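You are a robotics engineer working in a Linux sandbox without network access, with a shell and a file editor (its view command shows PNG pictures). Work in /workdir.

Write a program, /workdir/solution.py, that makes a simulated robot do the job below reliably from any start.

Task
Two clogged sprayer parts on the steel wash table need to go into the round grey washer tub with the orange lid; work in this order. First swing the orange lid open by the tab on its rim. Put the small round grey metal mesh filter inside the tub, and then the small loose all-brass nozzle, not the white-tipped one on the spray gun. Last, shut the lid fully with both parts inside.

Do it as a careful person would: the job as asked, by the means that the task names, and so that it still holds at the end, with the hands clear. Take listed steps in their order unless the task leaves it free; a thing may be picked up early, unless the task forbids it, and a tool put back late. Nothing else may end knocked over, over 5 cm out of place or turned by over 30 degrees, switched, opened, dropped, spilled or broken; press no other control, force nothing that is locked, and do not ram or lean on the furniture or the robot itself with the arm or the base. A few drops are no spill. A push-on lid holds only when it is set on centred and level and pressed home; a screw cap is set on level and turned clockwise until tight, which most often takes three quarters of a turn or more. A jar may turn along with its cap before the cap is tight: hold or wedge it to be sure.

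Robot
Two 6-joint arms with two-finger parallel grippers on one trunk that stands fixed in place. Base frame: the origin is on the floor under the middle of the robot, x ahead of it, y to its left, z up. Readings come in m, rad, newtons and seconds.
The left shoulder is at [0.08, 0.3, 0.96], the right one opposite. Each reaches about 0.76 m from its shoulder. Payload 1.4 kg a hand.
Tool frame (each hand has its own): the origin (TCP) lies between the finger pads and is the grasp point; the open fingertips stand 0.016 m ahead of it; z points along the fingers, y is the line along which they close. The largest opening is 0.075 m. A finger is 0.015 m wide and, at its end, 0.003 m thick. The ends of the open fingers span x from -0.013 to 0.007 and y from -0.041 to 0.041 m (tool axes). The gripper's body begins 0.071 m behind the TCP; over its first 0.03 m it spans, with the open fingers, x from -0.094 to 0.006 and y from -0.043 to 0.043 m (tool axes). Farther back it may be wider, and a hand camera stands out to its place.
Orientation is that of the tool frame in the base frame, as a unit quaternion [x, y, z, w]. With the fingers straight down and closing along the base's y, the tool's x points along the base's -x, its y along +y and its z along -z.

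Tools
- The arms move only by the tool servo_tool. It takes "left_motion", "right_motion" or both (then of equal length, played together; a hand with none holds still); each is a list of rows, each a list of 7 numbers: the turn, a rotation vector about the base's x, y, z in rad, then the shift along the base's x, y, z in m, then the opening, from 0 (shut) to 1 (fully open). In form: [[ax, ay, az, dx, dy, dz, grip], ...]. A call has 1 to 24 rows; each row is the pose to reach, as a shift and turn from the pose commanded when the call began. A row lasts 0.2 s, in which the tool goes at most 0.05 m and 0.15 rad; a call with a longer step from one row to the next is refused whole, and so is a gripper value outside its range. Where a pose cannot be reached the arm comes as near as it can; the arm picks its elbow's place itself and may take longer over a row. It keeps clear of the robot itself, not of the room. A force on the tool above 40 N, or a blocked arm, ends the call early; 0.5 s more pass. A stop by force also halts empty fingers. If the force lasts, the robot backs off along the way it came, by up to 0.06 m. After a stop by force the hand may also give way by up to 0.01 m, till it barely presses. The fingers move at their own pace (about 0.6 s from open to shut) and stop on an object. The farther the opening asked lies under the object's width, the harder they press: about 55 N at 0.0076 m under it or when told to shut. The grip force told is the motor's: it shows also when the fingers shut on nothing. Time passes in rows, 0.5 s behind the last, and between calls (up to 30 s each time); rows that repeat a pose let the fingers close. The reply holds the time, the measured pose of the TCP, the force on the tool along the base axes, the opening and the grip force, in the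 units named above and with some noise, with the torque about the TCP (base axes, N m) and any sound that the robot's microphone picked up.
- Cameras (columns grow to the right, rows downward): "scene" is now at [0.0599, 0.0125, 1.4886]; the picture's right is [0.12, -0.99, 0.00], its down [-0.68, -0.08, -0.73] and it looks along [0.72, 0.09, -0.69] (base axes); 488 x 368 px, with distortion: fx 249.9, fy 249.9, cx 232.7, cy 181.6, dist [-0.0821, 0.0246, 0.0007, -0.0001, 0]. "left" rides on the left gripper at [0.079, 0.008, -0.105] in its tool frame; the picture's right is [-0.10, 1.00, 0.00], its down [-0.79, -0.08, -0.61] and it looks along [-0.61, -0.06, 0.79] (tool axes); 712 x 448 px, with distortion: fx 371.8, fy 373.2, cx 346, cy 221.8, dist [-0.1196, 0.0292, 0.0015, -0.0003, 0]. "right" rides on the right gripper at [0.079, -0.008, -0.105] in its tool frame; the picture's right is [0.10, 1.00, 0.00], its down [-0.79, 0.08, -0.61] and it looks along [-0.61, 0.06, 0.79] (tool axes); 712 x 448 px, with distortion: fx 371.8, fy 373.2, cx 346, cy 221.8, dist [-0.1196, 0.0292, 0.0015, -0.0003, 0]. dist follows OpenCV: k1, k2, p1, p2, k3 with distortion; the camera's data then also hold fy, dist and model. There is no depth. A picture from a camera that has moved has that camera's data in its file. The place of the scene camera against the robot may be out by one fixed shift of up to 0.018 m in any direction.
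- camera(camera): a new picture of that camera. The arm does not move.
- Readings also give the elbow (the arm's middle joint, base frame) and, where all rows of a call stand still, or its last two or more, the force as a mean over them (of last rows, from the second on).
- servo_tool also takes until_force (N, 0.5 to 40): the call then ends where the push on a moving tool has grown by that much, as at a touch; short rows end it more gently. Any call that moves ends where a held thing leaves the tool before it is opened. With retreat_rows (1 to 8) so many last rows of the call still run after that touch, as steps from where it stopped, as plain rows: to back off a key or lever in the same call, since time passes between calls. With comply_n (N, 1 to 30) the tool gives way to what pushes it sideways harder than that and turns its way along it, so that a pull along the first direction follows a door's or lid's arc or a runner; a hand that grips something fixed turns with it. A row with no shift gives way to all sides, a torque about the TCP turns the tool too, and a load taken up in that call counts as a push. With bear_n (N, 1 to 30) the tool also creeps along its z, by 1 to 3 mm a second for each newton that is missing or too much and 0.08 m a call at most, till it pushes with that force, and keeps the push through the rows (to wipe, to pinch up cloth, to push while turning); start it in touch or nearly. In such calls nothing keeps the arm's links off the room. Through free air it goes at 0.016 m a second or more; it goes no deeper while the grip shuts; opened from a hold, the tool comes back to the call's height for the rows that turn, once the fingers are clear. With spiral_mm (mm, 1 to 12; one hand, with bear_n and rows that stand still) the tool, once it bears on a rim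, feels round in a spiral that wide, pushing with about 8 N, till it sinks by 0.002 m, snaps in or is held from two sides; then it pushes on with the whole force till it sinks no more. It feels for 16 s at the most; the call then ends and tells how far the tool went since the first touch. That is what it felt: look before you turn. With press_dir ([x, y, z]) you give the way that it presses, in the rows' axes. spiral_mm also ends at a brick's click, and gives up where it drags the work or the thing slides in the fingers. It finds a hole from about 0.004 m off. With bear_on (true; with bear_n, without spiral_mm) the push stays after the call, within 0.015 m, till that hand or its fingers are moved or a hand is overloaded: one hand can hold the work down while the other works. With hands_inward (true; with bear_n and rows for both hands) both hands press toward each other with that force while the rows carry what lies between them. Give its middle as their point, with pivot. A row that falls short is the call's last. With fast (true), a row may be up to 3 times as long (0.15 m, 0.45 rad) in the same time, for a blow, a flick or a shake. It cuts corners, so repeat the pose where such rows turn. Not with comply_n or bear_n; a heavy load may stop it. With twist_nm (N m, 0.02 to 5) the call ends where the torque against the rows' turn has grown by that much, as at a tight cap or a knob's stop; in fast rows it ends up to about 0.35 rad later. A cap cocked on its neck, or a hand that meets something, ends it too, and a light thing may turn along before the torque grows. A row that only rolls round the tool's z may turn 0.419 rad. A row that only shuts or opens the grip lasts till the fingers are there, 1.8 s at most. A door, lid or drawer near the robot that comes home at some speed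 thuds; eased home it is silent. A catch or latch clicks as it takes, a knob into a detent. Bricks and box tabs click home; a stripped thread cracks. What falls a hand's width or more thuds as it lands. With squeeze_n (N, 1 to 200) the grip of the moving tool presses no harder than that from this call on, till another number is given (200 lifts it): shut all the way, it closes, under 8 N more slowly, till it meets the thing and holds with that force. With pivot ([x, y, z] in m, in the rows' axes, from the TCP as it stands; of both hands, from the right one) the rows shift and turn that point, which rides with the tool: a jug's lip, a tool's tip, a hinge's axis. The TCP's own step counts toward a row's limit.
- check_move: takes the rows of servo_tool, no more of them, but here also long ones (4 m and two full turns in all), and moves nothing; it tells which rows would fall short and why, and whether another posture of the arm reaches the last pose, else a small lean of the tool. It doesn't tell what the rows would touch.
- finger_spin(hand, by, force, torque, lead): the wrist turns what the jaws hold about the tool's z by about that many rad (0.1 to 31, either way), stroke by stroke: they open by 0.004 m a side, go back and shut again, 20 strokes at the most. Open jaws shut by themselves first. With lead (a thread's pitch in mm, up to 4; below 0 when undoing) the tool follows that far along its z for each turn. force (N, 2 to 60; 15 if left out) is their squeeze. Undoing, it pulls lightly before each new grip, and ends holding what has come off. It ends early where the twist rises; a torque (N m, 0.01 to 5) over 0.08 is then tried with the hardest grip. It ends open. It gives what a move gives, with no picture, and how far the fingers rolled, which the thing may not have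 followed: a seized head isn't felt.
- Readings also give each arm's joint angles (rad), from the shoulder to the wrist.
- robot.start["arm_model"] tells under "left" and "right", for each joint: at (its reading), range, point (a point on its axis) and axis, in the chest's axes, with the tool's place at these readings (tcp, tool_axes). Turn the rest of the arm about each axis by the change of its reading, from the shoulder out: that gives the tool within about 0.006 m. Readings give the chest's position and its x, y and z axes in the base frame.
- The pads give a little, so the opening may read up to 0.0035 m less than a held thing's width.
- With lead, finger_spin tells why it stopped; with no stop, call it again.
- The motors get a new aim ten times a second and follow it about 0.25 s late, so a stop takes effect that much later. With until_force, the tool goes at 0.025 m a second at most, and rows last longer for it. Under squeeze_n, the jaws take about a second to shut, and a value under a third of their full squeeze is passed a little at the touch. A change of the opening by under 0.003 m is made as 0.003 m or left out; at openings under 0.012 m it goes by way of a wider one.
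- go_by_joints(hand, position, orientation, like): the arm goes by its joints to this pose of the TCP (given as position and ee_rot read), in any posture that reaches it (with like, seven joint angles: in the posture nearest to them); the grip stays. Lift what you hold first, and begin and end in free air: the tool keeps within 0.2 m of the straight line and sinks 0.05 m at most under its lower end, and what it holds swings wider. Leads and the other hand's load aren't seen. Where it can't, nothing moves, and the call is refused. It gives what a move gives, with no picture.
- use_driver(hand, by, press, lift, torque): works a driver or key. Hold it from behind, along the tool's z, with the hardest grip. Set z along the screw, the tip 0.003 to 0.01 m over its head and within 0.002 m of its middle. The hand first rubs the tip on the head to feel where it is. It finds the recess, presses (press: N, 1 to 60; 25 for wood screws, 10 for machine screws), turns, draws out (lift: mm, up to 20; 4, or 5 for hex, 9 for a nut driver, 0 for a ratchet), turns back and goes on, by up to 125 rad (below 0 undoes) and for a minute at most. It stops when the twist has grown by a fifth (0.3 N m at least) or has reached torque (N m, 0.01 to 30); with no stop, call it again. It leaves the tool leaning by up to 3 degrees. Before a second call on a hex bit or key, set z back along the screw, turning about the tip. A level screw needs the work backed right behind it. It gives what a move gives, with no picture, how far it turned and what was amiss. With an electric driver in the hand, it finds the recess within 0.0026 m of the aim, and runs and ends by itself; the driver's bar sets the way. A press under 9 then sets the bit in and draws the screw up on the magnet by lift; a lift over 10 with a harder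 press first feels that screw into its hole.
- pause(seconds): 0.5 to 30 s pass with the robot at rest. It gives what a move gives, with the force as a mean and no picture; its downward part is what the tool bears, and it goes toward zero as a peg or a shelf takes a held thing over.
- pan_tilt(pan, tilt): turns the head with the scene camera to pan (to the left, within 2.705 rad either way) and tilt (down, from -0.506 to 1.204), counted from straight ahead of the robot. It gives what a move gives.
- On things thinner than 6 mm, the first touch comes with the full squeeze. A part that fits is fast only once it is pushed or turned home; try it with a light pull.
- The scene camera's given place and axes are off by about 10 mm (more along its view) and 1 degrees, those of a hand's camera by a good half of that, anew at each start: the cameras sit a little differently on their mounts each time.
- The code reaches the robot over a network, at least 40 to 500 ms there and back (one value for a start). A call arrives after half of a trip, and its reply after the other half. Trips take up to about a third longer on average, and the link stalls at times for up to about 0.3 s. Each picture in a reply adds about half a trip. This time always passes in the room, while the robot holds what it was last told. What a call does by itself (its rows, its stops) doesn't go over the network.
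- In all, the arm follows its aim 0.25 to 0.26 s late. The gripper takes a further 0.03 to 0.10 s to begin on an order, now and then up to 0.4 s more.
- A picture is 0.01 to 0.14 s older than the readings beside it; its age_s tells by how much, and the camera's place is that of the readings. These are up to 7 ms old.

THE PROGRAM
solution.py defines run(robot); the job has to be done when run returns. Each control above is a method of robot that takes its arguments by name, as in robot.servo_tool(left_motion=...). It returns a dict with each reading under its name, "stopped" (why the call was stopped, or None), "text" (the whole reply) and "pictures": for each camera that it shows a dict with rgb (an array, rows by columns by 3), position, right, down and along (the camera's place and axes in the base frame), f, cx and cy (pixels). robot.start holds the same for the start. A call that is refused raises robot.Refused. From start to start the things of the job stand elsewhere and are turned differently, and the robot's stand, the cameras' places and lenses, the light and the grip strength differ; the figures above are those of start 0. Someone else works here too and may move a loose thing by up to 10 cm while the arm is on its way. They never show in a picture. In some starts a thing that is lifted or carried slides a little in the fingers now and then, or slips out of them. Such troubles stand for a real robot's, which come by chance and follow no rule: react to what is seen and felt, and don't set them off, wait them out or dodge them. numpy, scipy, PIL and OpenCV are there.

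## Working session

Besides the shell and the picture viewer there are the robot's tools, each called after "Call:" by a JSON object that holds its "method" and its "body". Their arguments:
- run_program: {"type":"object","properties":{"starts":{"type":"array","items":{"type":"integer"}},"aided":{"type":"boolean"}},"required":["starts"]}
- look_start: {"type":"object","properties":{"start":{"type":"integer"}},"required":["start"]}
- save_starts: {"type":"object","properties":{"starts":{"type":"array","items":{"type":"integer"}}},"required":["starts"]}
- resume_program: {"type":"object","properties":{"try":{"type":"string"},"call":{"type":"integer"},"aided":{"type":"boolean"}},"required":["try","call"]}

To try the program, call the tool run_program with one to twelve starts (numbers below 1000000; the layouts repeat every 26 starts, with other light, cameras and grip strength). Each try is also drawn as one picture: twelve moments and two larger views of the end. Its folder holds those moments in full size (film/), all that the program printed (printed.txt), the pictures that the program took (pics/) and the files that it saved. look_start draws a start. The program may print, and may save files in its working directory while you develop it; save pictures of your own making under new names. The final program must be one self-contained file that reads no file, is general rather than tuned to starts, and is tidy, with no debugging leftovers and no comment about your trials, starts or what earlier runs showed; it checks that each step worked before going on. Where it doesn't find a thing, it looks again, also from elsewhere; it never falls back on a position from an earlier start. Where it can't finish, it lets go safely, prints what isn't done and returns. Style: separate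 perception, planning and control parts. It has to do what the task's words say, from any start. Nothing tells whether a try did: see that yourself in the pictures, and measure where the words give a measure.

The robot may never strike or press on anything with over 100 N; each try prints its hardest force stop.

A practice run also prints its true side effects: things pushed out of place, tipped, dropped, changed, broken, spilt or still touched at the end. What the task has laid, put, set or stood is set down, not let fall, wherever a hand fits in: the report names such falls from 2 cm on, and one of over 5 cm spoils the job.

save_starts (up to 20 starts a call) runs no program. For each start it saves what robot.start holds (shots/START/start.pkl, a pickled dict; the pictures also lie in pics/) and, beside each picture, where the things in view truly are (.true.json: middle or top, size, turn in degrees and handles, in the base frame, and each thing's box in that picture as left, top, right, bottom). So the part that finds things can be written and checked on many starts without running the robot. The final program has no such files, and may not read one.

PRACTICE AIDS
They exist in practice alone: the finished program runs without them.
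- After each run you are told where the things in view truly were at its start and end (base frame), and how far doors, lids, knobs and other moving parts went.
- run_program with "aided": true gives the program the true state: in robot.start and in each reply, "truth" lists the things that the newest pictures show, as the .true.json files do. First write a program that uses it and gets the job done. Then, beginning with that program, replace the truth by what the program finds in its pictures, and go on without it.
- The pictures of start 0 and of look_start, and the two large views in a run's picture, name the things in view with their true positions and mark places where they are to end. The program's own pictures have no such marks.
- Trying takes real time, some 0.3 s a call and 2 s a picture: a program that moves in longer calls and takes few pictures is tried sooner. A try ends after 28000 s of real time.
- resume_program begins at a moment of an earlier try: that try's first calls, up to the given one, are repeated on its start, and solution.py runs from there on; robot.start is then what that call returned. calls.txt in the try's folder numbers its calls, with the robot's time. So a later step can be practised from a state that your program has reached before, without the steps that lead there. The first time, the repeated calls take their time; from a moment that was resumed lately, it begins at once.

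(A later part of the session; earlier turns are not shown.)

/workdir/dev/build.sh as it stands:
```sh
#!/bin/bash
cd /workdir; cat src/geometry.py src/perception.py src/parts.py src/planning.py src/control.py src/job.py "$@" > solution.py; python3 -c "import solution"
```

```bash
cd /workdir; cat src/planning.py
```

```text
# ---------------------------------------------------------------------------
# Planning: poses and paths in joint space that keep clear of the room
# ---------------------------------------------------------------------------

def orientation_grid(directions=600, rolls=24):
    """Evenly spread tool orientations that point neither up nor back."""
    k = np.arange(directions) + 0.5
    height, bearing = 1 - 2 * k / directions, k * np.pi * (3 - math.sqrt(5))
    z = np.c_[np.sqrt(1 - height ** 2) * np.cos(bearing), np.sqrt(1 - height ** 2) * np.sin(bearing), height]
    z = z[(z[:, 2] < 0.6) & (z[:, 0] > -0.5)]
    y = unit(np.cross(UP, z))
    frames = np.stack([np.cross(y, z), y, z], 2)
    return (frames[:, None] @ turn(np.outer(np.arange(rolls) * 2 * np.pi / rolls, UP))).reshape(-1, 3, 3)


ORIENTATIONS = orientation_grid()


def shortfall(value, wanted):
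    """A cost that is 0 from the wanted value up, and 1 at a value of 0."""
    return np.maximum(1 - value / wanted, 0) ** 2


def densify(path, step=0.04):
    rows = [path[0]]
    for a, b in zip(path, path[1:]):
        rows += list(np.linspace(a, b, int(np.abs(b - a).max() / step) + 2)[1:])
    return np.array(rows)


class Reach:
    """One arm in the room, with the lid at a given angle and the fingers at a given opening."""

    def __init__(self, arm, room, angle, width, load=None, bare=None):
        self.arm, self.room, self.angle, self.width, self.bare = arm, room, angle, width, bare
        plus, minus, rest = hand_balls(arm.side, width)
        self.hand = np.vstack([plus, minus, rest] + ([] if load is None else [load]))
        ends = np.nonzero(plus[:, 2] > -0.025)[0]
        self.ends = {1: ends, -1: ends + len(plus), 0: np.r_[ends, ends + len(plus)]}

    def gaps(self, q):
        """For each joint row and each ball, the room left to the lid's plate and to everything else."""
        middles, radii = self.arm.balls(q, self.hand)
        plate, others = self.room.gaps(middles, self.angle, self.bare)
        return plate - radii, others - radii

    def clearance(self, q):
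        return np.minimum(*self.gaps(q)).min(1)

    def escape(self, q, prefer, wanted=0.03, legs=3):
        """A way of straight legs out of a tight pose, as joint rows from that pose on."""
        path = [q]
        spread = np.vstack([[0, 0, 0], 0.45 * ORIENTATIONS[::24 * 7, :, 2], -0.45 * ORIENTATIONS[::24 * 7, :, 2]])
        steps = np.array([0.008, 0.02, 0.035, 0.05])
        for _ in range(legs):
            pos, rot = self.arm.forward(path[-1])
            ways = unit(np.vstack([unit(prefer) + spread, unit(prefer) + 2.5 * spread[1:]]))
            rows, slack = self.arm.inverse((pos + ways[:, None] * steps[:, None]).reshape(-1, 3), rot[None])
            room = np.minimum(*self.gaps(rows))
            cost = shortfall(room, wanted).max(1) + 0.1 * shortfall(room, 2 * wanted).mean(1) + 5.0 * (slack < 0.02)
            best = np.argmin(cost.reshape(len(ways), -1) @ [1, 1, 1, 1.5] - 0.5 * ways @ unit(prefer))
            path += list(rows.reshape(len(ways), -1, 6)[best])
            if self.clearance(path[-1])[0] >= wanted:
                break
        return path

    def route(self, start, goal, margin=0.03):
        """A free path between two postures, or None."""
        ends = np.array([start, goal])
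        at_ends = self.clearance(ends) - 0.003

        def free(a, b):
            rows = densify([a, b])
            apart = np.abs(rows[:, None] - ends).max(2)
            needed = np.minimum((at_ends + 0.04 * apart).min(1), margin)
            return bool(np.all(self.clearance(rows) >= needed) and np.all(self.workable(rows) | (apart.min(1) < 0.3)))

        if free(start, goal):
            return [start, goal]
        rng = np.random.default_rng(0)
        low, high = self.arm.limits.T
        paths = []
        trees = [[(start, None)], [(goal, None)]]
        for attempt in range(400):
            between = start + (goal - start) * rng.random()
            via = np.clip(between + rng.normal(0, 0.25 + attempt / 600, 6), low + 0.15, high - 0.15)
            if self.clearance(via)[0] < margin or not self.workable(via[None])[0]:
                continue
            links = [min(tree, key=lambda node: np.linalg.norm(node[0] - via)) for tree in trees]
            joined = [free(link[0], via) for link in links]
            if all(joined):
                paths.append(self._shorten(self._branch(links[0])[::-1] + [via] + self._branch(links[1]), free))
                if len(paths) == 3:
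                    break
            elif any(joined):
                trees[joined.index(True)].append((via, links[joined.index(True)]))
        return min(paths, key=lambda p: np.linalg.norm(np.diff(p, axis=0), axis=1).sum(), default=None)

    def workable(self, q):
        """Whether the servo, which is given poses, can be led through these postures."""
        back, slack = self.arm.inverse(*self.arm.forward(q))
        return (slack > 0.02) & (np.abs(back - q).max(1) < 0.05)

    @staticmethod
    def _branch(node):
        return [node[0]] + (Reach._branch(node[1]) if node[1] else [])

    @staticmethod
    def _shorten(path, free):
        short, k = [path[0]], 0
        while k < len(path) - 1:
            k = next((j for j in range(len(path) - 1, k + 1, -1) if free(path[k], path[j])), k + 1)
            short.append(path[k])
        return short


def viewpoints(reach, lens, ray, target, distance):
    """Free postures in which the hand camera, at lens in the tool frame, has the target along ray."""
    sights = ORIENTATIONS @ unit(ray)
    rots = ORIENTATIONS[sights[:, 2] < -0.35]
    sights = rots @ unit(ray)
    q, slack = reach.arm.inverse(target - distance * sights - rots @ lens, rots)
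    q, sights = q[slack > 0.12], sights[slack > 0.12]
    if len(q):
        free = reach.clearance(q) > 0.035
        q, sights = q[free], sights[free]
    return q, sights


UNDER, TOP = -1, 1
NIB = np.array([-0.002, 0.0, TIP])      # the middle of a finger's end, on its pad
STATIONS = np.linspace(TIP, -0.03, 14)
FINGER_END = finger_balls(np.c_[STATIONS, np.array([np.interp(-STATIONS, -FINGER[:, 0], c) for c in FINGER.T[1:]]).T])


class Touch:
    """One way of touching the lid: with the +y or -y finger of an open hand (1, -1), or with a shut hand (0)."""

    def __init__(self, arm, finger, face):
        self.arm, self.finger, self.face = arm, finger, face
        self.width = JAW if finger else 0.0
        self.nib = NIB + [0, finger * JAW / 2, 0]
        self.mirrors = [finger] if finger else [1, -1]

    def positions(self, tub, angle, rots, spots):
        """Where the TCP is when the finger just touches, with its end over these spots of the lid's plane."""
        balls = np.vstack([FINGER_END * [1, m, 1, 1] for m in self.mirrors])
        rel = (balls[:, :3] - NIB) @ (tub.lid_axes(angle).T @ rots).transpose(0, 2, 1)
        beside = tub.outline_gap(rel[..., 0] + spots[:, :1], rel[..., 1] + spots[:, 1:])
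        bulge = np.sqrt(np.maximum(balls[:, 3] ** 2 - beside ** 2, 0)) - self.face * rel[..., 2]
        height = np.where(beside < balls[:, 3], bulge, 0).max(1) * self.face + (LID_TOP if self.face == TOP else LID_UNDER)
        return tub.from_lid(np.c_[spots, height], angle) - rots @ self.nib

    def ramp(self, tub, angle, rots):
        """The sine of the slope at which the finger meets the lid's edge; from 0 down its end meets the face."""
        edges = unit([(x, m * y, -1) for m in self.mirrors for x in (0, -0.5) for y in (0, 0.2)])
        return ((-self.face * tub.lid_axes(angle)[:, 2] @ rots) @ edges.T).max(1)

    def clearance(self, reach, q):
        """The room left round the arm, but for the touch itself."""
        plate, others = reach.gaps(q)
        plate[:, reach.ends[self.finger]] = 1
        return np.minimum(plate, others).min(1)


def touches(arms, face):
    return [Touch(arm, finger, face) for arm in arms.values() for finger in (1, -1, 0)]


def search(cost_of, rots, extras, scatter, scales=(1.0, 0.5, 0.25)):
    """The cheapest pair of orientation and further numbers: from the given ones, then round the best of them."""
    rng = np.random.default_rng(0)
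    costs = cost_of(rots, extras)
    for scale in scales:
        best = np.argsort(costs)[:15]
        best = np.repeat(best[np.isfinite(costs[best])], 25)
        if not len(best):
            return np.inf, None, None
        noise = scale * (np.arange(len(best)) % 25 > 0)[:, None]
        rots = rots[best] @ turn(noise * rng.normal(0, 0.09, (len(best), 3)))
        extras = extras[best] + noise * rng.normal(0, scatter, extras[best].shape)
        costs = cost_of(rots, extras)
    best = np.argmin(costs)
    return costs[best], rots[best], extras[best]


def all_pairs(rots, extras):
    extras = np.array(extras, float)
    return np.repeat(rots, len(extras), 0), np.tile(extras, (len(rots), 1))


class LidPose:
    """A touch at one spot of the lid, kept in the tub's axes so that it follows a new estimate of the tub."""

    def __init__(self, touch, tub, angle, rot, spot, cost=0.0):
        self.touch, self.angle, self.spot, self.cost = touch, angle, np.array(spot), cost
        self.rot = tub.axes.T @ rot

    def pose(self, tub, off=0.0):
        rot = tub.axes @ self.rot
        pos = self.touch.positions(tub, self.angle, rot[None], self.spot[None])[0]
        return pos + off * self.touch.face * tub.lid_axes(self.angle)[:, 2], rot

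    def joints(self, tub, off=0.0):
        return self.touch.arm.inverse(*self.pose(tub, off))[0]

    def toward(self, other, share):
        rot = turn(share * rotvec_of(other.rot @ self.rot.T)) @ self.rot
        return LidPose(self.touch, Tub(0, 0, 0), self.angle + share * (other.angle - self.angle), rot,
                       self.spot + share * (other.spot - self.spot))


RUN_UP = 0.025


def plan_flick(arms, room):
    """The best pose from which a finger can strike up under the tab of the shut lid."""
    tub, best = room.tub, None
    for touch in touches(arms, UNDER):
        if not touch.finger:
            continue
        arm, reach = touch.arm, Reach(touch.arm, room, 0.0, touch.width)

        def cost_of(rots, spots):
            costs = np.full(len(rots), np.inf)
            pos = touch.positions(tub, 0.0, rots, spots)
            rows, slacks = zip(*(arm.inverse(pos + lift * UP, rots) for lift in (0, -RUN_UP, 0.06)))
            slack = np.min(slacks, 0)
            ok = slack > 0.03
            if ok.any():
                room_left = np.minimum(*(touch.clearance(reach, q[ok]) for q in rows[:2]))
                hold = np.minimum(TAB_END - spots[ok, 0], TAB_HALF - np.abs(spots[ok, 1]))
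                costs[ok] = (4 * shortfall(room_left, 0.015) + 4 * shortfall(hold, 0.016) + shortfall(slack[ok], 0.3)
                             + 2 * np.maximum(touch.ramp(tub, 0.0, rots[ok]) + 0.1, 0) ** 2
                             + 1 + touch.finger * rots[ok, 2, 1])
            return costs
        level = ORIENTATIONS[-touch.finger * ORIENTATIONS[:, 2, 1] > 0.6]
        cost, rot, spot = search(cost_of, *all_pairs(level, [(0.240, 0.0)]), 0.003)
        if np.isfinite(cost) and (best is None or cost < best.cost):
            best = LidPose(touch, tub, 0.0, rot, spot, cost)
    return best


class BlockGrip:
    """A pinch across the hinge block, by which the tub can be drawn over the table."""

    def __init__(self, arm, lean, mirrored):
        self.arm = arm
        self.rot = turn([0, -lean, 0]) @ np.diag([1.0, -1.0, -1.0] if mirrored else [-1.0, 1.0, -1.0])

    def joints(self, tub, off=0.0, slack=False):
        rot = tub.axes @ self.rot
        pos = tub.middle + tub.axes @ [-0.1105, 0, 0.896] - rot @ (NIB + off * UP)
        return self.arm.inverse(pos, rot)[int(slack)]


def plan_drag(arms, room, home, edge):
    """Where to draw the tub, not far from home, so that its tab can be got at; and the grip to do it with."""
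    pull = np.clip(home.middle[0] - edge - 0.108, 0.0, 0.033)
    goals = []
    for swing in np.radians([0, -3, 3, -6, 6, -9, 9, -13, 13]):
        goal = Tub(home.middle[0] - pull, home.middle[1], home.heading + swing)
        penalty = 0.6 * (swing / 0.1) ** 2
        if goals and penalty + 0.7 > min(cost for cost, _ in goals):
            continue
        flick = plan_flick(arms, Room(goal, room.foamer))
        goals.append((penalty + (flick.cost if flick else 20.0), goal))
    goal = min(goals, key=lambda option: option[0])[1]

    def cost_of(grip):
        slack = min(grip.joints(tub, off, slack=True) for tub in (room.tub, goal) for off in (0.0, 0.04))
        reach = Reach(grip.arm, room, 0.0, JAW)
        gaps = np.minimum(*reach.gaps(grip.joints(room.tub)))[0]
        gaps[reach.ends[0]] += 0.012
        return 4 * shortfall(gaps.min(), 0.018) + 2 * shortfall(slack, 0.3) if slack > 0.05 else np.inf
    grip = min((BlockGrip(arm, lean, mirrored) for arm in arms.values() for lean in np.arange(0.5, 1.5, 0.08)
                for mirrored in (False, True)), key=cost_of)
    return goal, (grip if cost_of(grip) < 3 else None)


def plan_stroke(arms, room, start, goal):
    """Lid poses that push the lid from one angle as far toward another as one touch does well."""
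    face = UNDER if goal > start else TOP
    angles = np.linspace(start, goal, int(abs(goal - start) / 0.15) + 2)
    options = [_stroke_with(touch, room, angles) for touch in touches(arms, face)]
    return min(options, key=lambda option: option[0])[1]


def _stroke_with(touch, room, angles):
    tub, arm = room.tub, touch.arm
    holds = ([(0.235, 0.010, 0.0), (0.240, -0.002, 0.5)] if touch.face == UNDER
             else [(0.232, 0.014, 0.0), (0.240, 0.0, 0.5), (0.195, 0.0, 0.5)])
    layers, best = [], (np.inf, None, None)
    for k, angle in enumerate(angles):
        rots = ORIENTATIONS[touch.ramp(tub, angle, ORIENTATIONS) < 0.55]
        rough, slack = arm.inverse(tub.from_lid([0.225, 0, 0], angle) - rots @ touch.nib, rots)
        keep = slack > -0.05
        if layers and keep.any():
            keep[keep] = cdist(rough[keep], layers[-1]["q"], "chebyshev").min(1) < 0.5
        if not keep.any():
            break
        rots, kinds = all_pairs(rots[keep], holds)
        spots = kinds[:, :1] * [1, 0] + kinds[:, 1:2] * (rots[:, :, 2] @ tub.lid_axes(angle))[:, :2]
        q, slack = arm.inverse(touch.positions(tub, angle, rots, spots), rots)
        room_left = np.where(slack > 0.05, 1.0, -1.0)
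        room_left[slack > 0.05] = touch.clearance(Reach(arm, room, angle, touch.width), q[slack > 0.05])
        cost = (4 * shortfall(room_left, 0.025) + 2 * shortfall(slack, 0.3) + kinds[:, 2]
                + 4 * np.maximum(touch.ramp(tub, angle, rots), 0) ** 2)
        cost = np.where(room_left > 0.003, cost * (1 if layers else 2), np.inf)
        back = np.zeros(len(q), int)
        if layers:
            apart = cdist(q, layers[-1]["q"])
            ways = np.where(apart < 0.55, 5 * apart ** 2, np.inf) + layers[-1]["cost"] + 20 * cdist(spots, layers[-1]["spot"])
            back = ways.argmin(1)
            cost += ways.min(1)
        live = np.argsort(cost)[:min(600, np.isfinite(cost).sum())]
        if not len(live):
            break
        layers.append({"q": q[live], "rot": rots[live], "spot": spots[live], "cost": cost[live], "back": back[live]})
        left = len(angles) - 1 - k
        total = layers[-1]["cost"][0] + 2.5 * left + 4 * (left > 0)
        if k >= min(2, len(angles) - 1) and total < best[0]:
            best = (total, k, 0)
    total, last, node = best
    poses = []
    for k in range(last, -1, -1) if last else ():
        layer = layers[k]
        poses.insert(0, LidPose(touch, tub, angles[k], layer["rot"][node], layer["spot"][node], layer["cost"][node]))
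        node = layer["back"][node]
    return total, poses


FINE = (1.0, 1.0, 0.7, 0.5, 0.35, 0.25)
PINCH = np.array([-0.0035, 0.0, 0.011])     # the point of the pads that is put on a part's axis


class Grasp:
    """A way of pinching a part: the tool's orientation, and the opening that it comes down with."""

    HOVER = 0.07

    def __init__(self, arm, part, rot, cost=0.0):
        self.arm, self.part, self.rot, self.cost = arm, part, rot, cost
        self.width = 2 * part.radius + 0.028

    def positions(self, rots, sighting):
        """Where the TCP is when the pads lie on the part's axis, as low down as it is to be held."""
        foot = sighting.middle[2] - self.part.half_height(sighting.stance)
        lowest = (FINGER_END[:, :3] @ rots[:, 2].T - FINGER_END[:, 3:]).min(0)
        return np.c_[sighting.middle[:2] - rots[:, :2] @ PINCH, foot + self.part.overhang(sighting.stance) - lowest]

    def joints(self, sighting, lift=0.0):
        return self.arm.inverse(self.positions(self.rot[None], sighting)[0] + lift * self.retreat(self.rot), self.rot)[0]

    @staticmethod
    def retreat(rots):
        return unit(UP - rots[..., 2])

    def load(self, sighting):
        """The held part's middle in the tool frame."""
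        return self.rot.T @ (sighting.middle - self.positions(self.rot[None], sighting)[0])


def plan_grasp(arm, room, angle, part, sighting, lean, clutter):
    """The best grasp with the tool leaning by about lean toward its camera, and the fingers clear of clutter."""
    grasp = Grasp(arm, part, None)
    reach = Reach(arm, room, angle, grasp.width, bare=sighting.middle)
    low = reach.hand[reach.hand[:, 2] > -0.025]

    def orientations(yaws, leans):
        return turn(np.outer(yaws, UP)) @ turn(np.outer(-leans, [0, 1, 0])) @ np.diag([-1.0, 1.0, -1.0])
    yaws, leans = (grid.ravel() for grid in np.meshgrid(np.arange(-np.pi, np.pi, 0.07), np.arange(-0.56, 0.8, 0.07)))
    rots = orientations(yaws, leans)
    pos = grasp.positions(rots, sighting)
    rows, slacks = zip(*(arm.inverse(pos + lift * grasp.retreat(rots), rots) for lift in (0, grasp.HOVER)))
    slack = np.min(slacks, 0)
    ok = slack > 0.05
    if not ok.any():
        return None
    rots, pos, leans = rots[ok], pos[ok], leans[ok]
    gaps = np.minimum(*reach.gaps(rows[0][ok]))
    gaps[:, reach.ends[0]] += 0.015
    room_left = np.minimum(gaps.min(1), reach.clearance(rows[1][ok]))
    cost = (6 * shortfall(room_left, 0.02) + 2 * shortfall(slack[ok], 0.3) + ((leans - lean) / 0.3) ** 2
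            + 0.05 * np.sum((rows[0][ok] - arm.at) ** 2, 1))
    if not part.upright(sighting.stance):
        cost += 20 * (rots[:, :, 1] @ sighting.stance[:, 2]) ** 2
    if len(clutter):
        fingers = (low[:, :3] @ rots.transpose(0, 2, 1) + pos[:, None])[..., :2]
        cost += 3 * shortfall(cKDTree(clutter[:, :2]).query(fingers)[0] - low[:, 3], 0.018).max(1)
    best = np.argmin(np.where(room_left > 0, cost, np.inf))
    return Grasp(arm, part, rots[best], cost[best]) if room_left[best] > 0 else None


class Deposit:
    """A straight way down into the tub to where a part is let go, kept in the tub's axes."""

    STEPS = np.array([0.0, 0.025, 0.05, 0.08, 0.12])

    def __init__(self, arm, rot, pos, way, fall, cost):
        self.arm, self.rot, self.pos, self.way, self.fall, self.cost = arm, rot, pos, way, fall, cost

    def joints(self, tub, lift=0.0):
        return self.arm.inverse(tub.middle + tub.axes @ (self.pos + lift * self.way), tub.axes @ self.rot)[0]


def plan_deposit(arm, room, angle, part, load, up, taken=()):
    """The best way to set a part on the tub's floor; load is its middle in the tool frame, up its way up there.

    The further numbers that are sought are the part's place, its height over the floor, and the way's lean."""
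    tub = room.tub
    reach = Reach(arm, room, angle, 2 * part.grip_radius + 0.012, load=np.r_[load, part.radius])
    near_floor = np.r_[reach.ends[0], len(reach.hand) - 1]

    def way_of(extras):
        return unit(np.c_[10 * extras[:, 3:], np.ones(len(extras))])

    def place_of(rots, extras):
        return tub.middle + np.c_[extras[:, :2], TUB_FLOOR + part.height / 2 + np.abs(extras[:, 2])] - rots @ load

    def cost_of(rots, extras, steps=Deposit.STEPS):
        costs = np.full(len(rots), np.inf)
        rows, slacks = zip(*(arm.inverse(place_of(rots, extras) + step * way_of(extras), rots) for step in steps))
        slack = np.min(slacks, 0)
        ok = (slack > 0.04) & (np.hypot(*extras[:, :2].T) < 0.068) & (np.abs(extras[:, 2]) < 0.036)
        if ok.any():
            gaps = np.array([np.minimum(*reach.gaps(q[ok])) for q in rows])
            gaps[0][:, near_floor] += 0.015
            tight = shortfall(gaps.min(2), 0.016 + 0.08 * steps[:, None])
            askew = 2 - 2 * rots[ok, 2] @ up
            costs[ok] = (5 * tight.max(0) + 3 * tight.mean(0) + shortfall(slack[ok], 0.25) + 3 * askew
                         + (extras[ok, 2] / 0.02) ** 2)
        for place in taken:
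            costs += 12 * shortfall(np.linalg.norm(extras[:, :2] + tub.middle[:2] - place[:2], axis=1), 0.055)
        return costs
    spots = box_grid([0.05, 0.05], [5, 5])
    spots = spots[np.hypot(*spots.T) < 0.06]
    rots = ORIENTATIONS[(ORIENTATIONS[:, 2, 2] < -0.55) & (np.abs(ORIENTATIONS[:, 2, 1]) < 0.7)]
    rots, extras = all_pairs(rots, np.c_[spots, np.tile([0.012, 0, 0], (len(spots), 1))])
    rough = np.argsort(cost_of(rots, extras, Deposit.STEPS[:1]))[:150]
    rots, extras = np.repeat(rots[rough], 9, 0), np.repeat(extras[rough], 9, 0)
    extras[:, 3:] = np.tile(box_grid([0.04, 0.04], [3, 3]), (len(rough), 1))
    cost, rot, extra = search(cost_of, rots, extras, [0.008, 0.008, 0.006, 0.015, 0.015], FINE)
    if rot is None:
        return None
    pos = place_of(rot[None], extra[None])[0] - tub.middle
    return Deposit(arm, tub.axes.T @ rot, tub.axes.T @ pos, tub.axes.T @ way_of(extra[None])[0], abs(extra[2]), cost)


def plan_transfer(arms, room, angle, part, sighting, clutter, taken):
    """The grasp, by either arm, that best suits the way into the tub."""
    best = (np.inf, None)
    for arm in sorted(arms.values(), key=lambda arm: np.linalg.norm(arm.points[0][:2] - sighting.middle[:2])):
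        for lean in (0.45, -0.35, 0.1):
            grasp = plan_grasp(arm, room, angle, part, sighting, lean, clutter)
            if grasp is None or grasp.cost > best[0]:
                continue
            deposit = plan_deposit(arm, room, angle, part, grasp.load(sighting), grasp.rot[2], taken)
            if deposit and grasp.cost + deposit.cost < best[0]:
                best = (grasp.cost + deposit.cost, grasp)
        if best[0] < 3:
            break
    return best[1]
```

```bash
cd /workdir; cat src/control.py src/parts.py
```

```text
# ---------------------------------------------------------------------------
# Control: leading the arms through planned postures
# ---------------------------------------------------------------------------

class Rig:
    """Sends paths to the servo and keeps track of where each hand was told to be.

    Postures are true ones: the belief turns them into motor readings, and a trim makes up for sag."""

    def __init__(self, robot, arms, belief):
        self.robot, self.arms, self.belief = robot, arms, belief
        self.reading = robot.start
        self.aims = {side: self.read_pose(side) for side in SIDES}
        self.grips = {side: 1.0 for side in SIDES}
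        self.trims = {side: np.zeros(6) for side in SIDES}
        self.clicks = 0

    def read_pose(self, side):
        return (np.array(self.reading[side + "_position"], float),
                Rotation.from_quat(self.reading[side + "_ee_rot"]).as_matrix())

    def joints(self, side):
        return self.belief.true_joints(side, np.array(self.reading[side + "_joint angles"], float)[Arm.JOINTS])

    def pose(self, side):
        return self.arms[side].forward(self.joints(side))

    def width(self, side):
        return float(self.reading[side + "_width"])

    def aim_for(self, side, q):
        return self.arms[side].forward(self.belief.read_joints(side, q) + self.trims[side])

    def send(self, side, poses, **options):
        """Plays tool poses as rows; tells whether they ran to their end."""
        for first in range(0, len(poses), 24):
            batch = poses[first:first + 24]
            pos, rot = self.aims[side]
            rows = [[*rotvec_of(r @ rot.T).tolist(), *(p - pos).tolist(), self.grips[side]] for p, r in batch]
            self.reading = self.robot.servo_tool(**{side + "_motion": rows}, **options)
            self.clicks += sum(line.startswith("heard") and "click" in line for line in self.reading["text"].split("\n"))
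            if self.reading["stopped"]:
                self.aims = {s: self.read_pose(s) for s in SIDES}
                return False
            self.aims[side] = batch[-1]
        return True

    def rows(self, side, path, step, start=None):
        """Poses at most step metres apart, from the present aim through the postures of path."""
        arm, start = self.arms[side], start or self.aims[side]
        motors = [self.belief.read_joints(side, q) + self.trims[side] for q in path]
        pos, rot = arm.forward(densify([arm.inverse(*start)[0], *motors], 0.004))
        pos[0], rot[0] = start
        turns = np.linalg.norm(rotvec_of(rot[1:] @ rot[:-1].transpose(0, 2, 1)), axis=1)
        gone = np.r_[0, np.cumsum(np.maximum(np.linalg.norm(np.diff(pos, axis=0), axis=1), turns * 0.32))]
        marks = np.searchsorted(gone, np.linspace(0, gone[-1], int(gone[-1] / step) + 2)[1:]).clip(1, len(pos) - 1)
        marks[-1] = len(pos) - 1
        return [(pos[k], rot[k]) for k in marks]

    def follow(self, side, path, step=0.04, **options):
        return self.send(side, self.rows(side, path, step), **options)

    def miss(self, side, q):
        """How far the hand is from a posture, counting its turn at a finger's length."""
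        (pos, rot), (goal, goal_rot) = self.pose(side), self.arms[side].forward(q)
        return math.hypot(np.linalg.norm(pos - goal), 0.06 * np.linalg.norm(rotvec_of(rot @ goal_rot.T)))

    def learn(self, side, q, gain=0.8, effort=1.0):
        """Trims the aim by what the joints fall short of a posture; effort bounds how hard that can press."""
        limit = effort * np.array([0.04, 0.05, 0.05, 0.12, 0.12, 0.08])
        self.trims[side] = np.clip(self.trims[side] + gain * (q - self.joints(side)), -limit, limit)

    def settle(self, side, q, tolerance=0.002, tries=3):
        """Goes to a near posture and trims the aim until the readings agree with it."""
        self.follow(side, [q], 0.015)
        for _ in range(tries):
            if self.miss(side, q) <= tolerance:
                break
            self.learn(side, q)
            self.follow(side, [q], 0.015)
        return self.miss(side, q)

    def set_grip(self, side, width, squeeze=30):
        self.grips[side] = float(np.clip(width / JAW, 0, 1))
        self.send(side, [self.aims[side]], squeeze_n=squeeze)

    def picture(self, camera):
        return self.robot.camera(camera=camera)["pictures"][camera]


CELL = 0.04
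CELL_SPOTS = box_grid([CELL / 2, CELL / 2, 0], [21, 21, 1])


class Sighting:
    """A part as one picture shows it: its middle, the turn of its axes, and how well it fits."""

    def __init__(self, middle, stance, score, eye):
        self.middle, self.stance, self.score, self.eye = middle, stance, score, eye


class PartFinder:
    """Lays a part's silhouette on a picture: it has a dark rim, its own colour inside, and smooth ground round it."""

    POINTS = 36

    def __init__(self, camera, part, blockers, floor):
        self.camera, self.part, self.floor = camera, part, floor
        r, g, b = np.moveaxis(np.log(camera.picture["rgb"].astype(np.float32) + 12), -1, 0)
        covered = np.zeros(r.shape, np.float32)
        depths = (blockers[:, :3] - camera.place) @ camera.axes[:, 2]
        for (u, v), radius, depth in zip(camera.pixels(blockers[:, :3]), blockers[:, 3], depths):
            if depth > 0.02:
                cv2.circle(covered, (int(u), int(v)), int(radius * camera.focal[0] / depth), 1.0, -1)
        covered = cv2.morphologyEx(covered, cv2.MORPH_CLOSE, np.ones((11, 11), np.uint8))
        self.layers = np.dstack([(r + g + b) / 3, (r + g) / 2 - b, r - g, covered])
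        self.blurred = {}

    def silhouette(self, middle, stance):
        """Points along the silhouette, as pixels from the middle's, and their outward normals."""
        centre = self.camera.pixels(middle)
        pieces = [self.camera.pixels(piece @ stance.T + middle) - centre for piece in self.part.pieces]
        zoom = 60 / max(np.abs(piece).max() for piece in pieces)
        mask = np.zeros((129, 129), np.uint8)
        for piece in pieces:
            cv2.fillConvexPoly(mask, cv2.convexHull(np.round(piece * zoom + 64).astype(np.int32)), 1)
        rim = max(cv2.findContours(mask, cv2.RETR_EXTERNAL, cv2.CHAIN_APPROX_NONE)[0], key=len)[:, 0] - 64.0
        marks = np.arange(self.POINTS) * len(rim) // self.POINTS
        along = unit(rim[(marks + 4) % len(rim)] - rim[marks - 4])
        return rim[marks] / zoom, along[:, ::-1] * [-1, 1]

    def scores(self, centres, rim, normals, reach):
        """The fit, up to about 1, of a silhouette at these pixels; the rim is probed reach pixels to each side."""
        blur = round(reach * 1.6) / 4
        if blur not in self.blurred:
            self.blurred[blur] = cv2.GaussianBlur(self.layers, (0, 0), blur)
        probes = np.vstack([rim + k * reach * normals for k in (-1, 0, 1, 2.2)] + [0.4 * rim])
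        values = cv2.remap(self.blurred[blur], (centres[:, None] + probes).astype(np.float32), None,
                           cv2.INTER_LINEAR, borderValue=(0, 0, 0, 1))
        inner, on, outer, ground, core = np.split(values, 5, axis=1)
        seen = np.maximum(inner[..., 3], ground[..., 3]) < 0.05

        def mean(x, scale):
            return np.sum(seen * x / (np.abs(x) + scale), 1) / np.maximum(seen.sum(1), 0.75 * self.POINTS)
        dark_rim = (inner + outer)[..., 0] / 2 - on[..., 0]
        yellow = self.part.colour[1, 0] > 0
        edge = mean(dark_rim + (inner - outer)[..., 1], 0.09) if yellow else mean(dark_rim, 0.03)
        rough = np.maximum(np.abs(ground - outer)[..., :2] - 0.08, 0).sum(-1)
        core[..., 0] = (core - ground)[..., 0].mean(1, keepdims=True)
        odd = np.maximum(self.part.colour[:, 0] - core[..., :3], 0) + np.maximum(core[..., :3] - self.part.colour[:, 1], 0)
        return edge - 0.5 * mean(rough, 0.2) - mean(odd @ [self.floor == TABLE, 1, 1], 0.15)

    def size(self, middle):
        """The part's radius in pixels."""
        return self.part.radius * self.camera.focal[0] / ((middle - self.camera.place) @ self.camera.axes[:, 2])

    def search(self, cells, stances, hides, count=3):
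        """The best sightings in square cells of the floor, leaving out the places that hides tells are hidden."""
        found = []
        for stance in stances:
            middles = np.c_[cells, np.full(len(cells), self.floor + self.part.half_height(stance))]
            for middle in middles[self.camera.shows(self.camera.pixels(middles), -30)]:
                size = self.size(middle)
                if 2.5 < size < 80:
                    spots = middle + CELL_SPOTS
                    scores = self.scores(self.camera.pixels(spots), *self.silhouette(middle, stance), max(1.3, 0.2 * size))
                    found.append(Sighting(spots[np.argmax(scores)], stance, scores.max(), self.camera.place))
        found = sorted(found, key=lambda sighting: -sighting.score)[:20 * count]
        found = [s for s in found if not hides(s.middle[None], self.camera.place)[0]][:3 * count]
        best = sorted(map(self.refine, found), key=lambda sighting: -sighting.score)
        return [s for k, s in enumerate(best) if all(np.linalg.norm(s.middle - o.middle) > 0.025 for o in best[:k])][:count]

    def refine(self, sighting):
        """Fits the place in the picture, and weighs the distance told by size against that told by the floor."""
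        middle, stance, eye = sighting.middle, sighting.stance, self.camera.place
        size = self.size(middle)
        for reach, span, stretch in ((0.15, 0.2, 0.08), (0.08, 0.06, 0.025)):
            rim, normals = self.silhouette(middle, stance)
            centres = self.camera.pixels(middle) + box_grid([max(span * size, 0.7)] * 2, [13, 13])
            scales = 1 + np.linspace(-stretch, stretch, 9 if size > 10 else 1) * (size > 10)
            table = np.array([self.scores(centres, rim * scale - 0.6 * normals, normals, max(1.3, reach * size)) for scale in scales])
            k, j = np.unravel_index(np.argmax(table), table.shape)
            middle = eye + self.camera.rays(centres[j])[0] * np.linalg.norm(middle - eye) / scales[k]
        ray, by_size = unit(middle - eye), np.linalg.norm(middle - eye)
        by_floor = (self.floor + self.part.half_height(stance) - eye[2]) / min(ray[2], -0.05)
        distance = np.average([by_size, by_floor], weights=[(size / 0.7 / by_size) ** 2, (ray[2] / 0.004) ** 2])
        s = Sighting(eye + distance * ray, stance, table.max(), eye)
        s.debug = (by_size, by_floor)
        return s

    def clutter(self, sighting):
        """Places near a part where the picture shows sharp edges, which the bare steel has not."""
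        layers = cv2.GaussianBlur(self.layers, (0, 0), 1.5)
        sharp = np.abs(layers - cv2.GaussianBlur(layers, (0, 0), 4))[..., :2].max(2) > 0.045
        places = sighting.middle * [1, 1, 0] + box_grid([0.08, 0.08, 0], [54, 54, 1]) + (self.floor + 0.01) * UP
        pixels = self.camera.pixels(places)
        apart = np.linalg.norm(pixels - self.camera.pixels(sighting.middle), axis=1) / self.size(sighting.middle)
        covered = sample(cv2.dilate(layers[..., 3], np.ones((17, 17), np.uint8)), pixels) > 0.05
        return places[self.camera.shows(pixels) & (sample(sharp.astype(float), pixels) > 0.5) & ~covered & (apart > 2)]


def cells_round(middle, radius):
    """Middles of the search cells that cover a disc."""
    count = int(radius / CELL + 0.5)
    cells = box_grid([count * CELL] * 2, [2 * count + 1] * 2)
    return cells[np.hypot(*cells.T) < radius + CELL / 2] + middle[:2]


def find_table_edge(camera):
    """How far ahead the table begins: the last line across the picture that is sharp all along."""
    light = cv2.GaussianBlur(np.log(camera.picture["rgb"].astype(np.float32).mean(2) + 12), (0, 0), 0.8)
    ahead = np.arange(0.22, 0.55, 0.002)
    x, y = np.meshgrid(ahead, np.linspace(-0.4, 0.4, 81), indexing="ij")
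    profile = sample(light, camera.pixels(np.stack([x, y, 0 * x + TABLE], -1)))
    step = np.median(profile[3:] - profile[:-3], 1)
    return float(ahead[np.nonzero(step >= 0.6 * step.max())[0][-1]])


def find_foamer(camera):
    """Where the pump bottle behind the tub stands, by its green collar and the green cap above it."""
    r, g, b = np.moveaxis(camera.picture["rgb"].astype(np.float32) + 12, -1, 0)
    green = cv2.GaussianBlur(np.clip(np.log(g / np.maximum(r, b)) / 0.25, 0, 1), (0, 0), 2.5)
    places = box_grid([0.25, 0.4], [101, 161]) + [0.85, 0]
    collar, cap = (sample(green, camera.pixels(np.c_[places, np.full(len(places), z)] + [dx, 0, 0]))
                   for dx, z in ((-0.02, 1.003), (0.0, 1.122)))
    score = collar * cap
    return np.average(places, 0, score ** 4) if score.max() > 0.1 else None
```

```bash
cd /workdir; cat src/perception.py
```

```text
# ---------------------------------------------------------------------------
# Perception: cameras, the lid, the parts, and the errors of the arms' readings
# ---------------------------------------------------------------------------

FINGER_OUTLINE = np.array([     # a finger's silhouette near its tip: x, y from the pad, z
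    [-0.0255, 0.0, -0.0107], [-0.0194, 0.0, -0.0007], [-0.0051, 0.0, 0.0162], [0.0042, 0.0007, 0.0184],
    [0.0052, 0.0032, 0.0185], [0.0052, 0.0061, 0.0023], [0.0052, 0.0074, -0.0055], [0.0052, 0.0109, -0.0167]])


def sample(image, pixels):
    return map_coordinates(image, [pixels[..., 1], pixels[..., 0]], order=1, mode="nearest")


def box_grid(half_sizes, counts):
    axes = [np.linspace(-half, half, count) for half, count in zip(half_sizes, counts)]
    return np.stack(np.meshgrid(*axes), -1).reshape(-1, len(axes))


class Camera:
    """A lens at a place; axes holds the picture's right, its down and the line of sight as columns."""

    def __init__(self, picture, place=None, axes=None):
        self.picture = picture
        self.place = np.array(picture["position"], float) if place is None else place
        given = np.stack([picture["right"], picture["down"], picture["along"]], 1)
        self.axes = Rotation.from_matrix(given).as_matrix() if axes is None else axes
        self.focal = np.array([picture["f"], picture.get("fy", picture["f"])], float)
        self.centre = np.array([picture["cx"], picture["cy"]], float)
        self.distortion = np.array(picture.get("dist", np.zeros(5)), float)
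        self.size = np.array(picture["rgb"].shape[1::-1])

    def pixels(self, points):
        local = (points - self.place) @ self.axes
        depth = np.maximum(local[..., 2], 0.01)
        x, y = np.clip(local[..., 0] / depth, -1.6, 1.6), np.clip(local[..., 1] / depth, -1.6, 1.6)
        k1, k2, p1, p2, k3 = self.distortion
        r = x * x + y * y
        bulge = 1 + r * (k1 + r * (k2 + r * k3))
        bent = [x * bulge + 2 * p1 * x * y + p2 * (r + 2 * x * x), y * bulge + 2 * p2 * x * y + p1 * (r + 2 * y * y)]
        return np.stack(bent, -1) * self.focal + self.centre

    def rays(self, pixels):
        bent = (np.reshape(pixels, (-1, 1, 2)) - self.centre) / self.focal
        flat = cv2.undistortPoints(bent, np.eye(3), self.distortion).reshape(-1, 2)
        return unit(np.c_[flat, np.ones(len(flat))] @ self.axes.T)

    def on_plane(self, pixels, height):
        rays = self.rays(pixels)
        return self.place + rays * ((height - self.place[2]) / np.minimum(rays[:, 2], -1e-3))[:, None]

    def shows(self, pixels, border=2):
        return np.all((pixels >= border) & (pixels <= self.size - 1 - border), -1)


def lens_shift(cameras, width):
    """How far a hand's camera sits from its given place, told by the fingers in its pictures.

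    The cameras are given in the tool frame, and so is the shift."""
    ends = list(zip(FINGER_OUTLINE, FINGER_OUTLINE[1:], (8, 8, 8, 3, 8, 8, 6)))
    points = np.vstack([np.linspace(a, b, n + 2)[1:-1] for a, b, n in ends]) + [0, width / 2, 0]
    ahead = points + 1e-4 * np.vstack([np.tile(unit(b - a), (n, 1)) for a, b, n in ends])
    slopes = []
    for camera in cameras:
        light = cv2.GaussianBlur(np.log(camera.picture["rgb"].astype(np.float32).mean(2) + 15), (0, 0), 1.0)
        slopes.append([cv2.Sobel(light, cv2.CV_32F, 1, 0) / 8, cv2.Sobel(light, cv2.CV_32F, 0, 1) / 8])
    lens = cameras[0]

    def best_of(shifts):
        score = 0
        for mirror in (1, -1):
            flip = [1, mirror, 1]
            along = mirror * unit(lens.pixels(ahead * flip) - lens.pixels(points * flip))
            at = lens.pixels(points * flip - shifts[:, None]).astype(np.float32)
            for pair in slopes:
                gx, gy = (cv2.remap(slope, at, None, cv2.INTER_LINEAR) for slope in pair)
                rise = gx * along[:, 1] - gy * along[:, 0]
                rise = np.where(rise > 0, rise, -0.5 * rise)
                score = score + (rise / (rise + 0.06)).mean(1)
        return shifts[np.argmax(score)]

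    rough = best_of(box_grid([0.017, 0.015, 0.028], [29, 25, 23]) @ lens.axes.T)
    return best_of(rough + box_grid([0.0015, 0.0015, 0.003], [11, 11, 11]) @ lens.axes.T)


def orange_mask(rgb):
    """The lid's pixels, cut off at half the strength of its colour."""
    r, g, b = np.moveaxis(cv2.GaussianBlur(rgb.astype(np.float32), (0, 0), 0.6), -1, 0)
    strength = np.minimum(g - b, 0.8 * (r - g))
    core = ((strength > 0.16 * r) & (r - b > 0.55 * r) & (strength > 12)).astype(np.uint8)
    core = cv2.morphologyEx(core, cv2.MORPH_OPEN, np.ones((2, 2), np.uint8))
    near = np.ones((5, 5), np.uint8)
    typical = cv2.blur(strength * core, (7, 7)) / np.maximum(cv2.blur(core.astype(np.float32), (7, 7)), 1e-3)
    return (cv2.dilate(core, near) > 0) & (strength > 0.5 * typical)


def signed_distance(mask):
    """Pixels to the mask's edge, above zero outside it."""
    mask = mask.astype(np.uint8)
    outside = cv2.distanceTransform(1 - mask, cv2.DIST_L2, 5)
    inside = cv2.distanceTransform(mask, cv2.DIST_L2, 5)
    return cv2.GaussianBlur(np.where(mask > 0, 0.5 - inside, outside - 0.5).astype(float), (0, 0), 0.7)


def lid_outline():
    """Points round the lid in its own plane, and their outward normals."""
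    start = math.asin(TAB_HALF / LID_RADIUS)
    round_ = np.linspace(start + 0.05, 2 * np.pi - start - 0.05, 90)
    rim = np.c_[np.cos(round_), np.sin(round_)]
    side = np.linspace(HINGE + LID_RADIUS + 0.002, TAB_END - 0.003, 8)
    end = np.linspace(0.003 - TAB_HALF, TAB_HALF - 0.003, 12)
    points = np.vstack([rim * LID_RADIUS + [HINGE, 0], np.c_[side, 0 * side + TAB_HALF],
                        np.c_[side, 0 * side - TAB_HALF], np.c_[0 * end + TAB_END, end]])
    return points, np.vstack([rim, np.tile([0, 1], (8, 1)), np.tile([0, -1], (8, 1)), np.tile([1, 0], (12, 1))])


OUTLINE, OUTLINE_NORMALS = lid_outline()


def lid_silhouette(tub, angle, eye):
    """The points of the lid's rim that bound it as seen from eye."""
    local = tub.to_lid(eye, angle)
    facing = np.einsum("ij,ij->i", local[:2] - OUTLINE, OUTLINE_NORMALS) > 0
    above = local[2] > (LID_UNDER + LID_TOP) / 2
    return tub.from_lid(np.c_[OUTLINE, np.where(facing == above, LID_UNDER, LID_TOP)], angle)


def hidden(points, eye, balls):
    """Which points lie behind one of the balls (x, y, z, radius)."""
    far = np.linalg.norm(points - eye, axis=1)
    rel = balls[:, :3] - eye
    along = ((points - eye) / far[:, None]) @ rel.T
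    beside = (rel ** 2).sum(1) - along ** 2
    return np.any((beside < balls[:, 3] ** 2) & (along > 0) & (along < far[:, None]), 1)


class LidFit:
    """Lays the lid's outline on its edge in one picture.

    The unknowns are the tub's x, y and heading, the lid's angle, the camera's shift and turn,
    and by how many pixels the mask is too wide."""

    def __init__(self, camera, blockers):
        self.camera, self.blockers = camera, blockers
        self.mask = orange_mask(camera.picture["rgb"])
        self.field = None

    def moved(self, guess):
        return Camera(self.camera.picture, self.camera.place + guess[4:7], turn(guess[7:10]) @ self.camera.axes)

    def focus(self, guess, margin):
        """Keeps the orange patches that lie near the expected lid; tells whether there are any."""
        pixels = self.moved(guess).pixels(lid_silhouette(Tub(*guess[:3]), guess[3], self.camera.place))
        region = cv2.fillConvexPoly(np.zeros(self.mask.shape, np.uint8), cv2.convexHull(pixels.astype(np.int32)), 1)
        region = cv2.distanceTransform(1 - region, cv2.DIST_L2, 3) <= margin
        count, labels, stats, _ = cv2.connectedComponentsWithStats(self.mask.astype(np.uint8))
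        inside = np.bincount(labels[region], minlength=count) * (np.arange(count) > 0)
        if inside.max() < 40:
            return False
        kept = np.isin(labels, np.nonzero(inside >= max(10, 0.03 * inside.max()))[0]).astype(np.uint8)
        rims = cv2.findContours(kept, cv2.RETR_EXTERNAL, cv2.CHAIN_APPROX_NONE)[0]
        self.field = signed_distance(cv2.drawContours(kept, rims, -1, 1, -1))
        return True

    def visible(self, guess):
        tub, camera = Tub(*guess[:3]), self.moved(guess)
        points = lid_silhouette(tub, guess[3], camera.place)
        covered = tub.hides(points, camera.place, guess[3], plate=False)
        return camera.shows(camera.pixels(points), 4) & ~covered & ~hidden(points, self.camera.place, self.blockers)

    def misses(self, guess, seen):
        points = lid_silhouette(Tub(*guess[:3]), guess[3], self.camera.place)[seen]
        return sample(self.field, self.moved(guess).pixels(points)) + guess[10]

    def badness(self, guess, tolerance):
        """The mean of a bounded miss over the outline; what can't be seen counts as half wrong."""
        seen = self.visible(guess)
        miss = (self.misses(guess, seen) / tolerance) ** 2
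        return (np.sum(miss / (1 + miss)) + 0.5 * np.sum(~seen)) / len(seen)

    def solve(self, guess, mean, spread, tolerances):
        """The likeliest unknowns, their covariance, and the misses of the outline's visible points."""
        root = np.linalg.cholesky(spread)
        white = np.linalg.solve(root, guess - mean)
        for tolerance in tolerances:
            seen = self.visible(mean + root @ white)

            def errors(w):
                miss = self.misses(mean + root @ w, seen) / tolerance
                return np.r_[0.7 * np.sign(miss) * np.sqrt(np.log1p(miss ** 2)), w]
            result = least_squares(errors, white, max_nfev=12, ftol=1e-3)
            white = result.x
        guess = mean + root @ white
        return guess, root @ np.linalg.inv(result.jac.T @ result.jac) @ root.T, self.misses(guess, seen)


class Belief:
    """A Gaussian estimate of the tub, the lid's angle, the scene camera's error and the arms' errors.

    An arm's error is an offset and a slope for each joint, and a small turn of its camera."""

    SCENE = slice(4, 10)
    HANDS = {"left": slice(10, 25), "right": slice(25, 40)}

    def __init__(self, arms):
        self.arms = arms
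        hand = np.r_[0.012, 0.03, 0.03, 0.03, 0.03, 0.045, np.full(6, 0.013), np.full(3, 0.01)]
        self.mean = np.zeros(40)
        self.spread = np.diag(np.r_[0.1, 0.1, 2.0, 0.002, np.full(3, 0.015), np.full(3, 0.018), hand, hand] ** 2)
        self.mounts = {}

    @property
    def tub(self):
        return Tub(*self.mean[:3])

    @property
    def angle(self):
        return float(self.mean[3])

    def doubt(self, place=0.0, heading=0.0, angle=0.0):
        """Allows for the tub or its lid having moved by about so much."""
        self.spread[:4, :4] += np.diag(np.square([place, place, heading, angle]))

    def expect_angle(self, angle, doubt):
        self.spread[3, :] = self.spread[:, 3] = 0
        self.mean[3], self.spread[3, 3] = angle, doubt ** 2

    def joint_error(self, side, q):
        error = self.mean[self.HANDS[side]]
        return error[:6] + error[6:12] * (q - self.arms[side].at)

    def true_joints(self, side, read):
        return read + self.joint_error(side, read)

    def read_joints(self, side, true):
        return true - self.joint_error(side, true - self.joint_error(side, true))

    def camera(self, name, picture):
        """The camera as it truly stood, how the state moves it (shift, turn), and the covariance of the rest."""
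        given = Camera(picture)
        moves = np.zeros((6, len(self.mean)))
        if name == "scene":
            moves[:, self.SCENE] = np.eye(6)
            error = self.mean[self.SCENE]
            return Camera(picture, given.place + error[:3], turn(error[3:]) @ given.axes), moves, 1e-7 * np.eye(6)
        arm, (lens, axes, shift) = self.arms[name], self.mounts[name]
        rot = given.axes @ axes.T
        read = arm.inverse(given.place - rot @ lens, rot)[0]
        pos, rot = arm.forward(self.true_joints(name, read))
        tilt = turn(self.mean[self.HANDS[name]][12:])
        tips = np.array([0.0, 0.0, TIP])
        offset = rot @ (tips + tilt @ (lens + shift - tips))
        speed = arm.jacobian(read)
        speed[:3] += np.cross(speed[3:].T, offset).T
        about_tips = np.vstack([np.cross(rot.T, offset - rot @ tips).T, rot])
        moves[:, self.HANDS[name]] = np.hstack([speed, speed * (read - arm.at), about_tips])
        return Camera(picture, pos + offset, rot @ tilt @ axes), moves, 0.0025 ** 2 * speed @ speed.T + 1e-7 * np.eye(6)

    def observe_lid(self, name, picture, blockers):
        """Takes in one picture; tells whether the lid is where it was expected, or None if too little of it shows."""
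        camera, moves, noise = self.camera(name, picture)
        link = np.vstack([np.eye(4, len(self.mean)), moves, np.zeros(len(self.mean))])
        spread = link @ self.spread @ link.T
        spread[4:10, 4:10] += noise
        spread[10, 10] = 0.4 ** 2
        mean = np.r_[self.mean[:4], np.zeros(7)]
        fit = LidFit(camera, blockers)
        blur = self._pixel_doubt(fit, mean, spread)
        if fit.visible(mean).sum() < 20 and blur < 30:
            return None
        if not fit.focus(mean, 2 * blur):
            return False
        tolerances = [t for t in (30, 10, 4) if t < blur] + [2, 1]
        results = [fit.solve(guess, mean, spread, tolerances) for guess in self._guesses(fit, mean, spread, blur)]
        guess, narrowed, misses = max(results, key=lambda result: np.sum(np.abs(result[2]) < 1.5))
        surprise = (guess - mean) @ np.linalg.solve(spread, guess - mean)
        fitting = np.sum(np.abs(misses) < 1.5)
        self.quality = (fitting, len(misses), surprise, blur)
        if fitting < 0.6 * len(misses) or surprise > 60:
            return False
        if fitting < 20:
            return None
        gain = self.spread @ link.T @ np.linalg.inv(spread)
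        self.mean += gain @ (guess - mean)
        self.spread -= gain @ (spread - narrowed) @ gain.T
        return True

    @staticmethod
    def _pixel_doubt(fit, mean, spread):
        """By how many pixels the lid's outline may lie off in the picture."""
        def drawn(guess):
            return fit.moved(guess).pixels(Tub(*guess[:3]).from_lid(np.c_[OUTLINE, 0 * OUTLINE[:, 0]][::9], guess[3]))
        shifts = [(drawn(mean + 0.01 * column) - drawn(mean)) * 100 for column in np.linalg.cholesky(spread).T]
        return 3 + float(np.median(np.sqrt(np.sum(np.square(shifts), (0, 2)))))

    @staticmethod
    def _guesses(fit, mean, spread, blur):
        """Where to begin the fit: as expected, and at the best lid angle and heading where these are unsure."""
        guesses = [mean]
        if spread[3, 3] > 0.1 ** 2:
            scan = [np.r_[mean[:3], angle, mean[4:]] for angle in np.arange(0, 1.67, 0.06)]
            guesses.append(min(scan, key=lambda guess: fit.badness(guess, 0.012 * fit.camera.focal[0])))
        if spread[2, 2] > 0.04 ** 2:
            placed = fit.solve(guesses[-1], mean, spread, [t for t in (30, 10) if t < blur] + [4, 2])[0]
            swing = min(3 * math.sqrt(spread[2, 2]), math.pi)
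            scan = [placed + offset * np.eye(11)[2] for offset in np.arange(-swing, swing, 0.04)]
            guesses.append(min(scan, key=lambda guess: fit.badness(guess, 1.5)))
        return guesses

    def find_tub(self, picture, blockers):
        """Looks for the lid anywhere on the table in a scene picture."""
        camera = self.camera("scene", picture)[0]
        count, labels, stats, middles = cv2.connectedComponentsWithStats(orange_mask(picture["rgb"]).astype(np.uint8))
        tub = self.tub
        offset = tub.from_lid([HINGE, 0, LID_TOP], self.angle) - tub.middle
        places = camera.on_plane(middles, offset[2]) - offset
        on_table = (places[:, 0] > 0.25) & (places[:, 0] < 0.9) & (np.abs(places[:, 1]) < 0.5)
        areas = stats[:, cv2.CC_STAT_AREA] * on_table * (np.arange(count) > 0)
        if areas.max() < 100:
            return False
        self.mean[:2] = places[np.argmax(areas), :2]
        self.doubt(place=0.05, heading=0.3)
        return self.observe_lid("scene", picture, blockers)
```

```bash
cd /workdir; dev/build.sh dev/wrap.py; ls runs | tail -5
```

```text
011_start3
011_start7
012_start1
012_start3
012_start6
```

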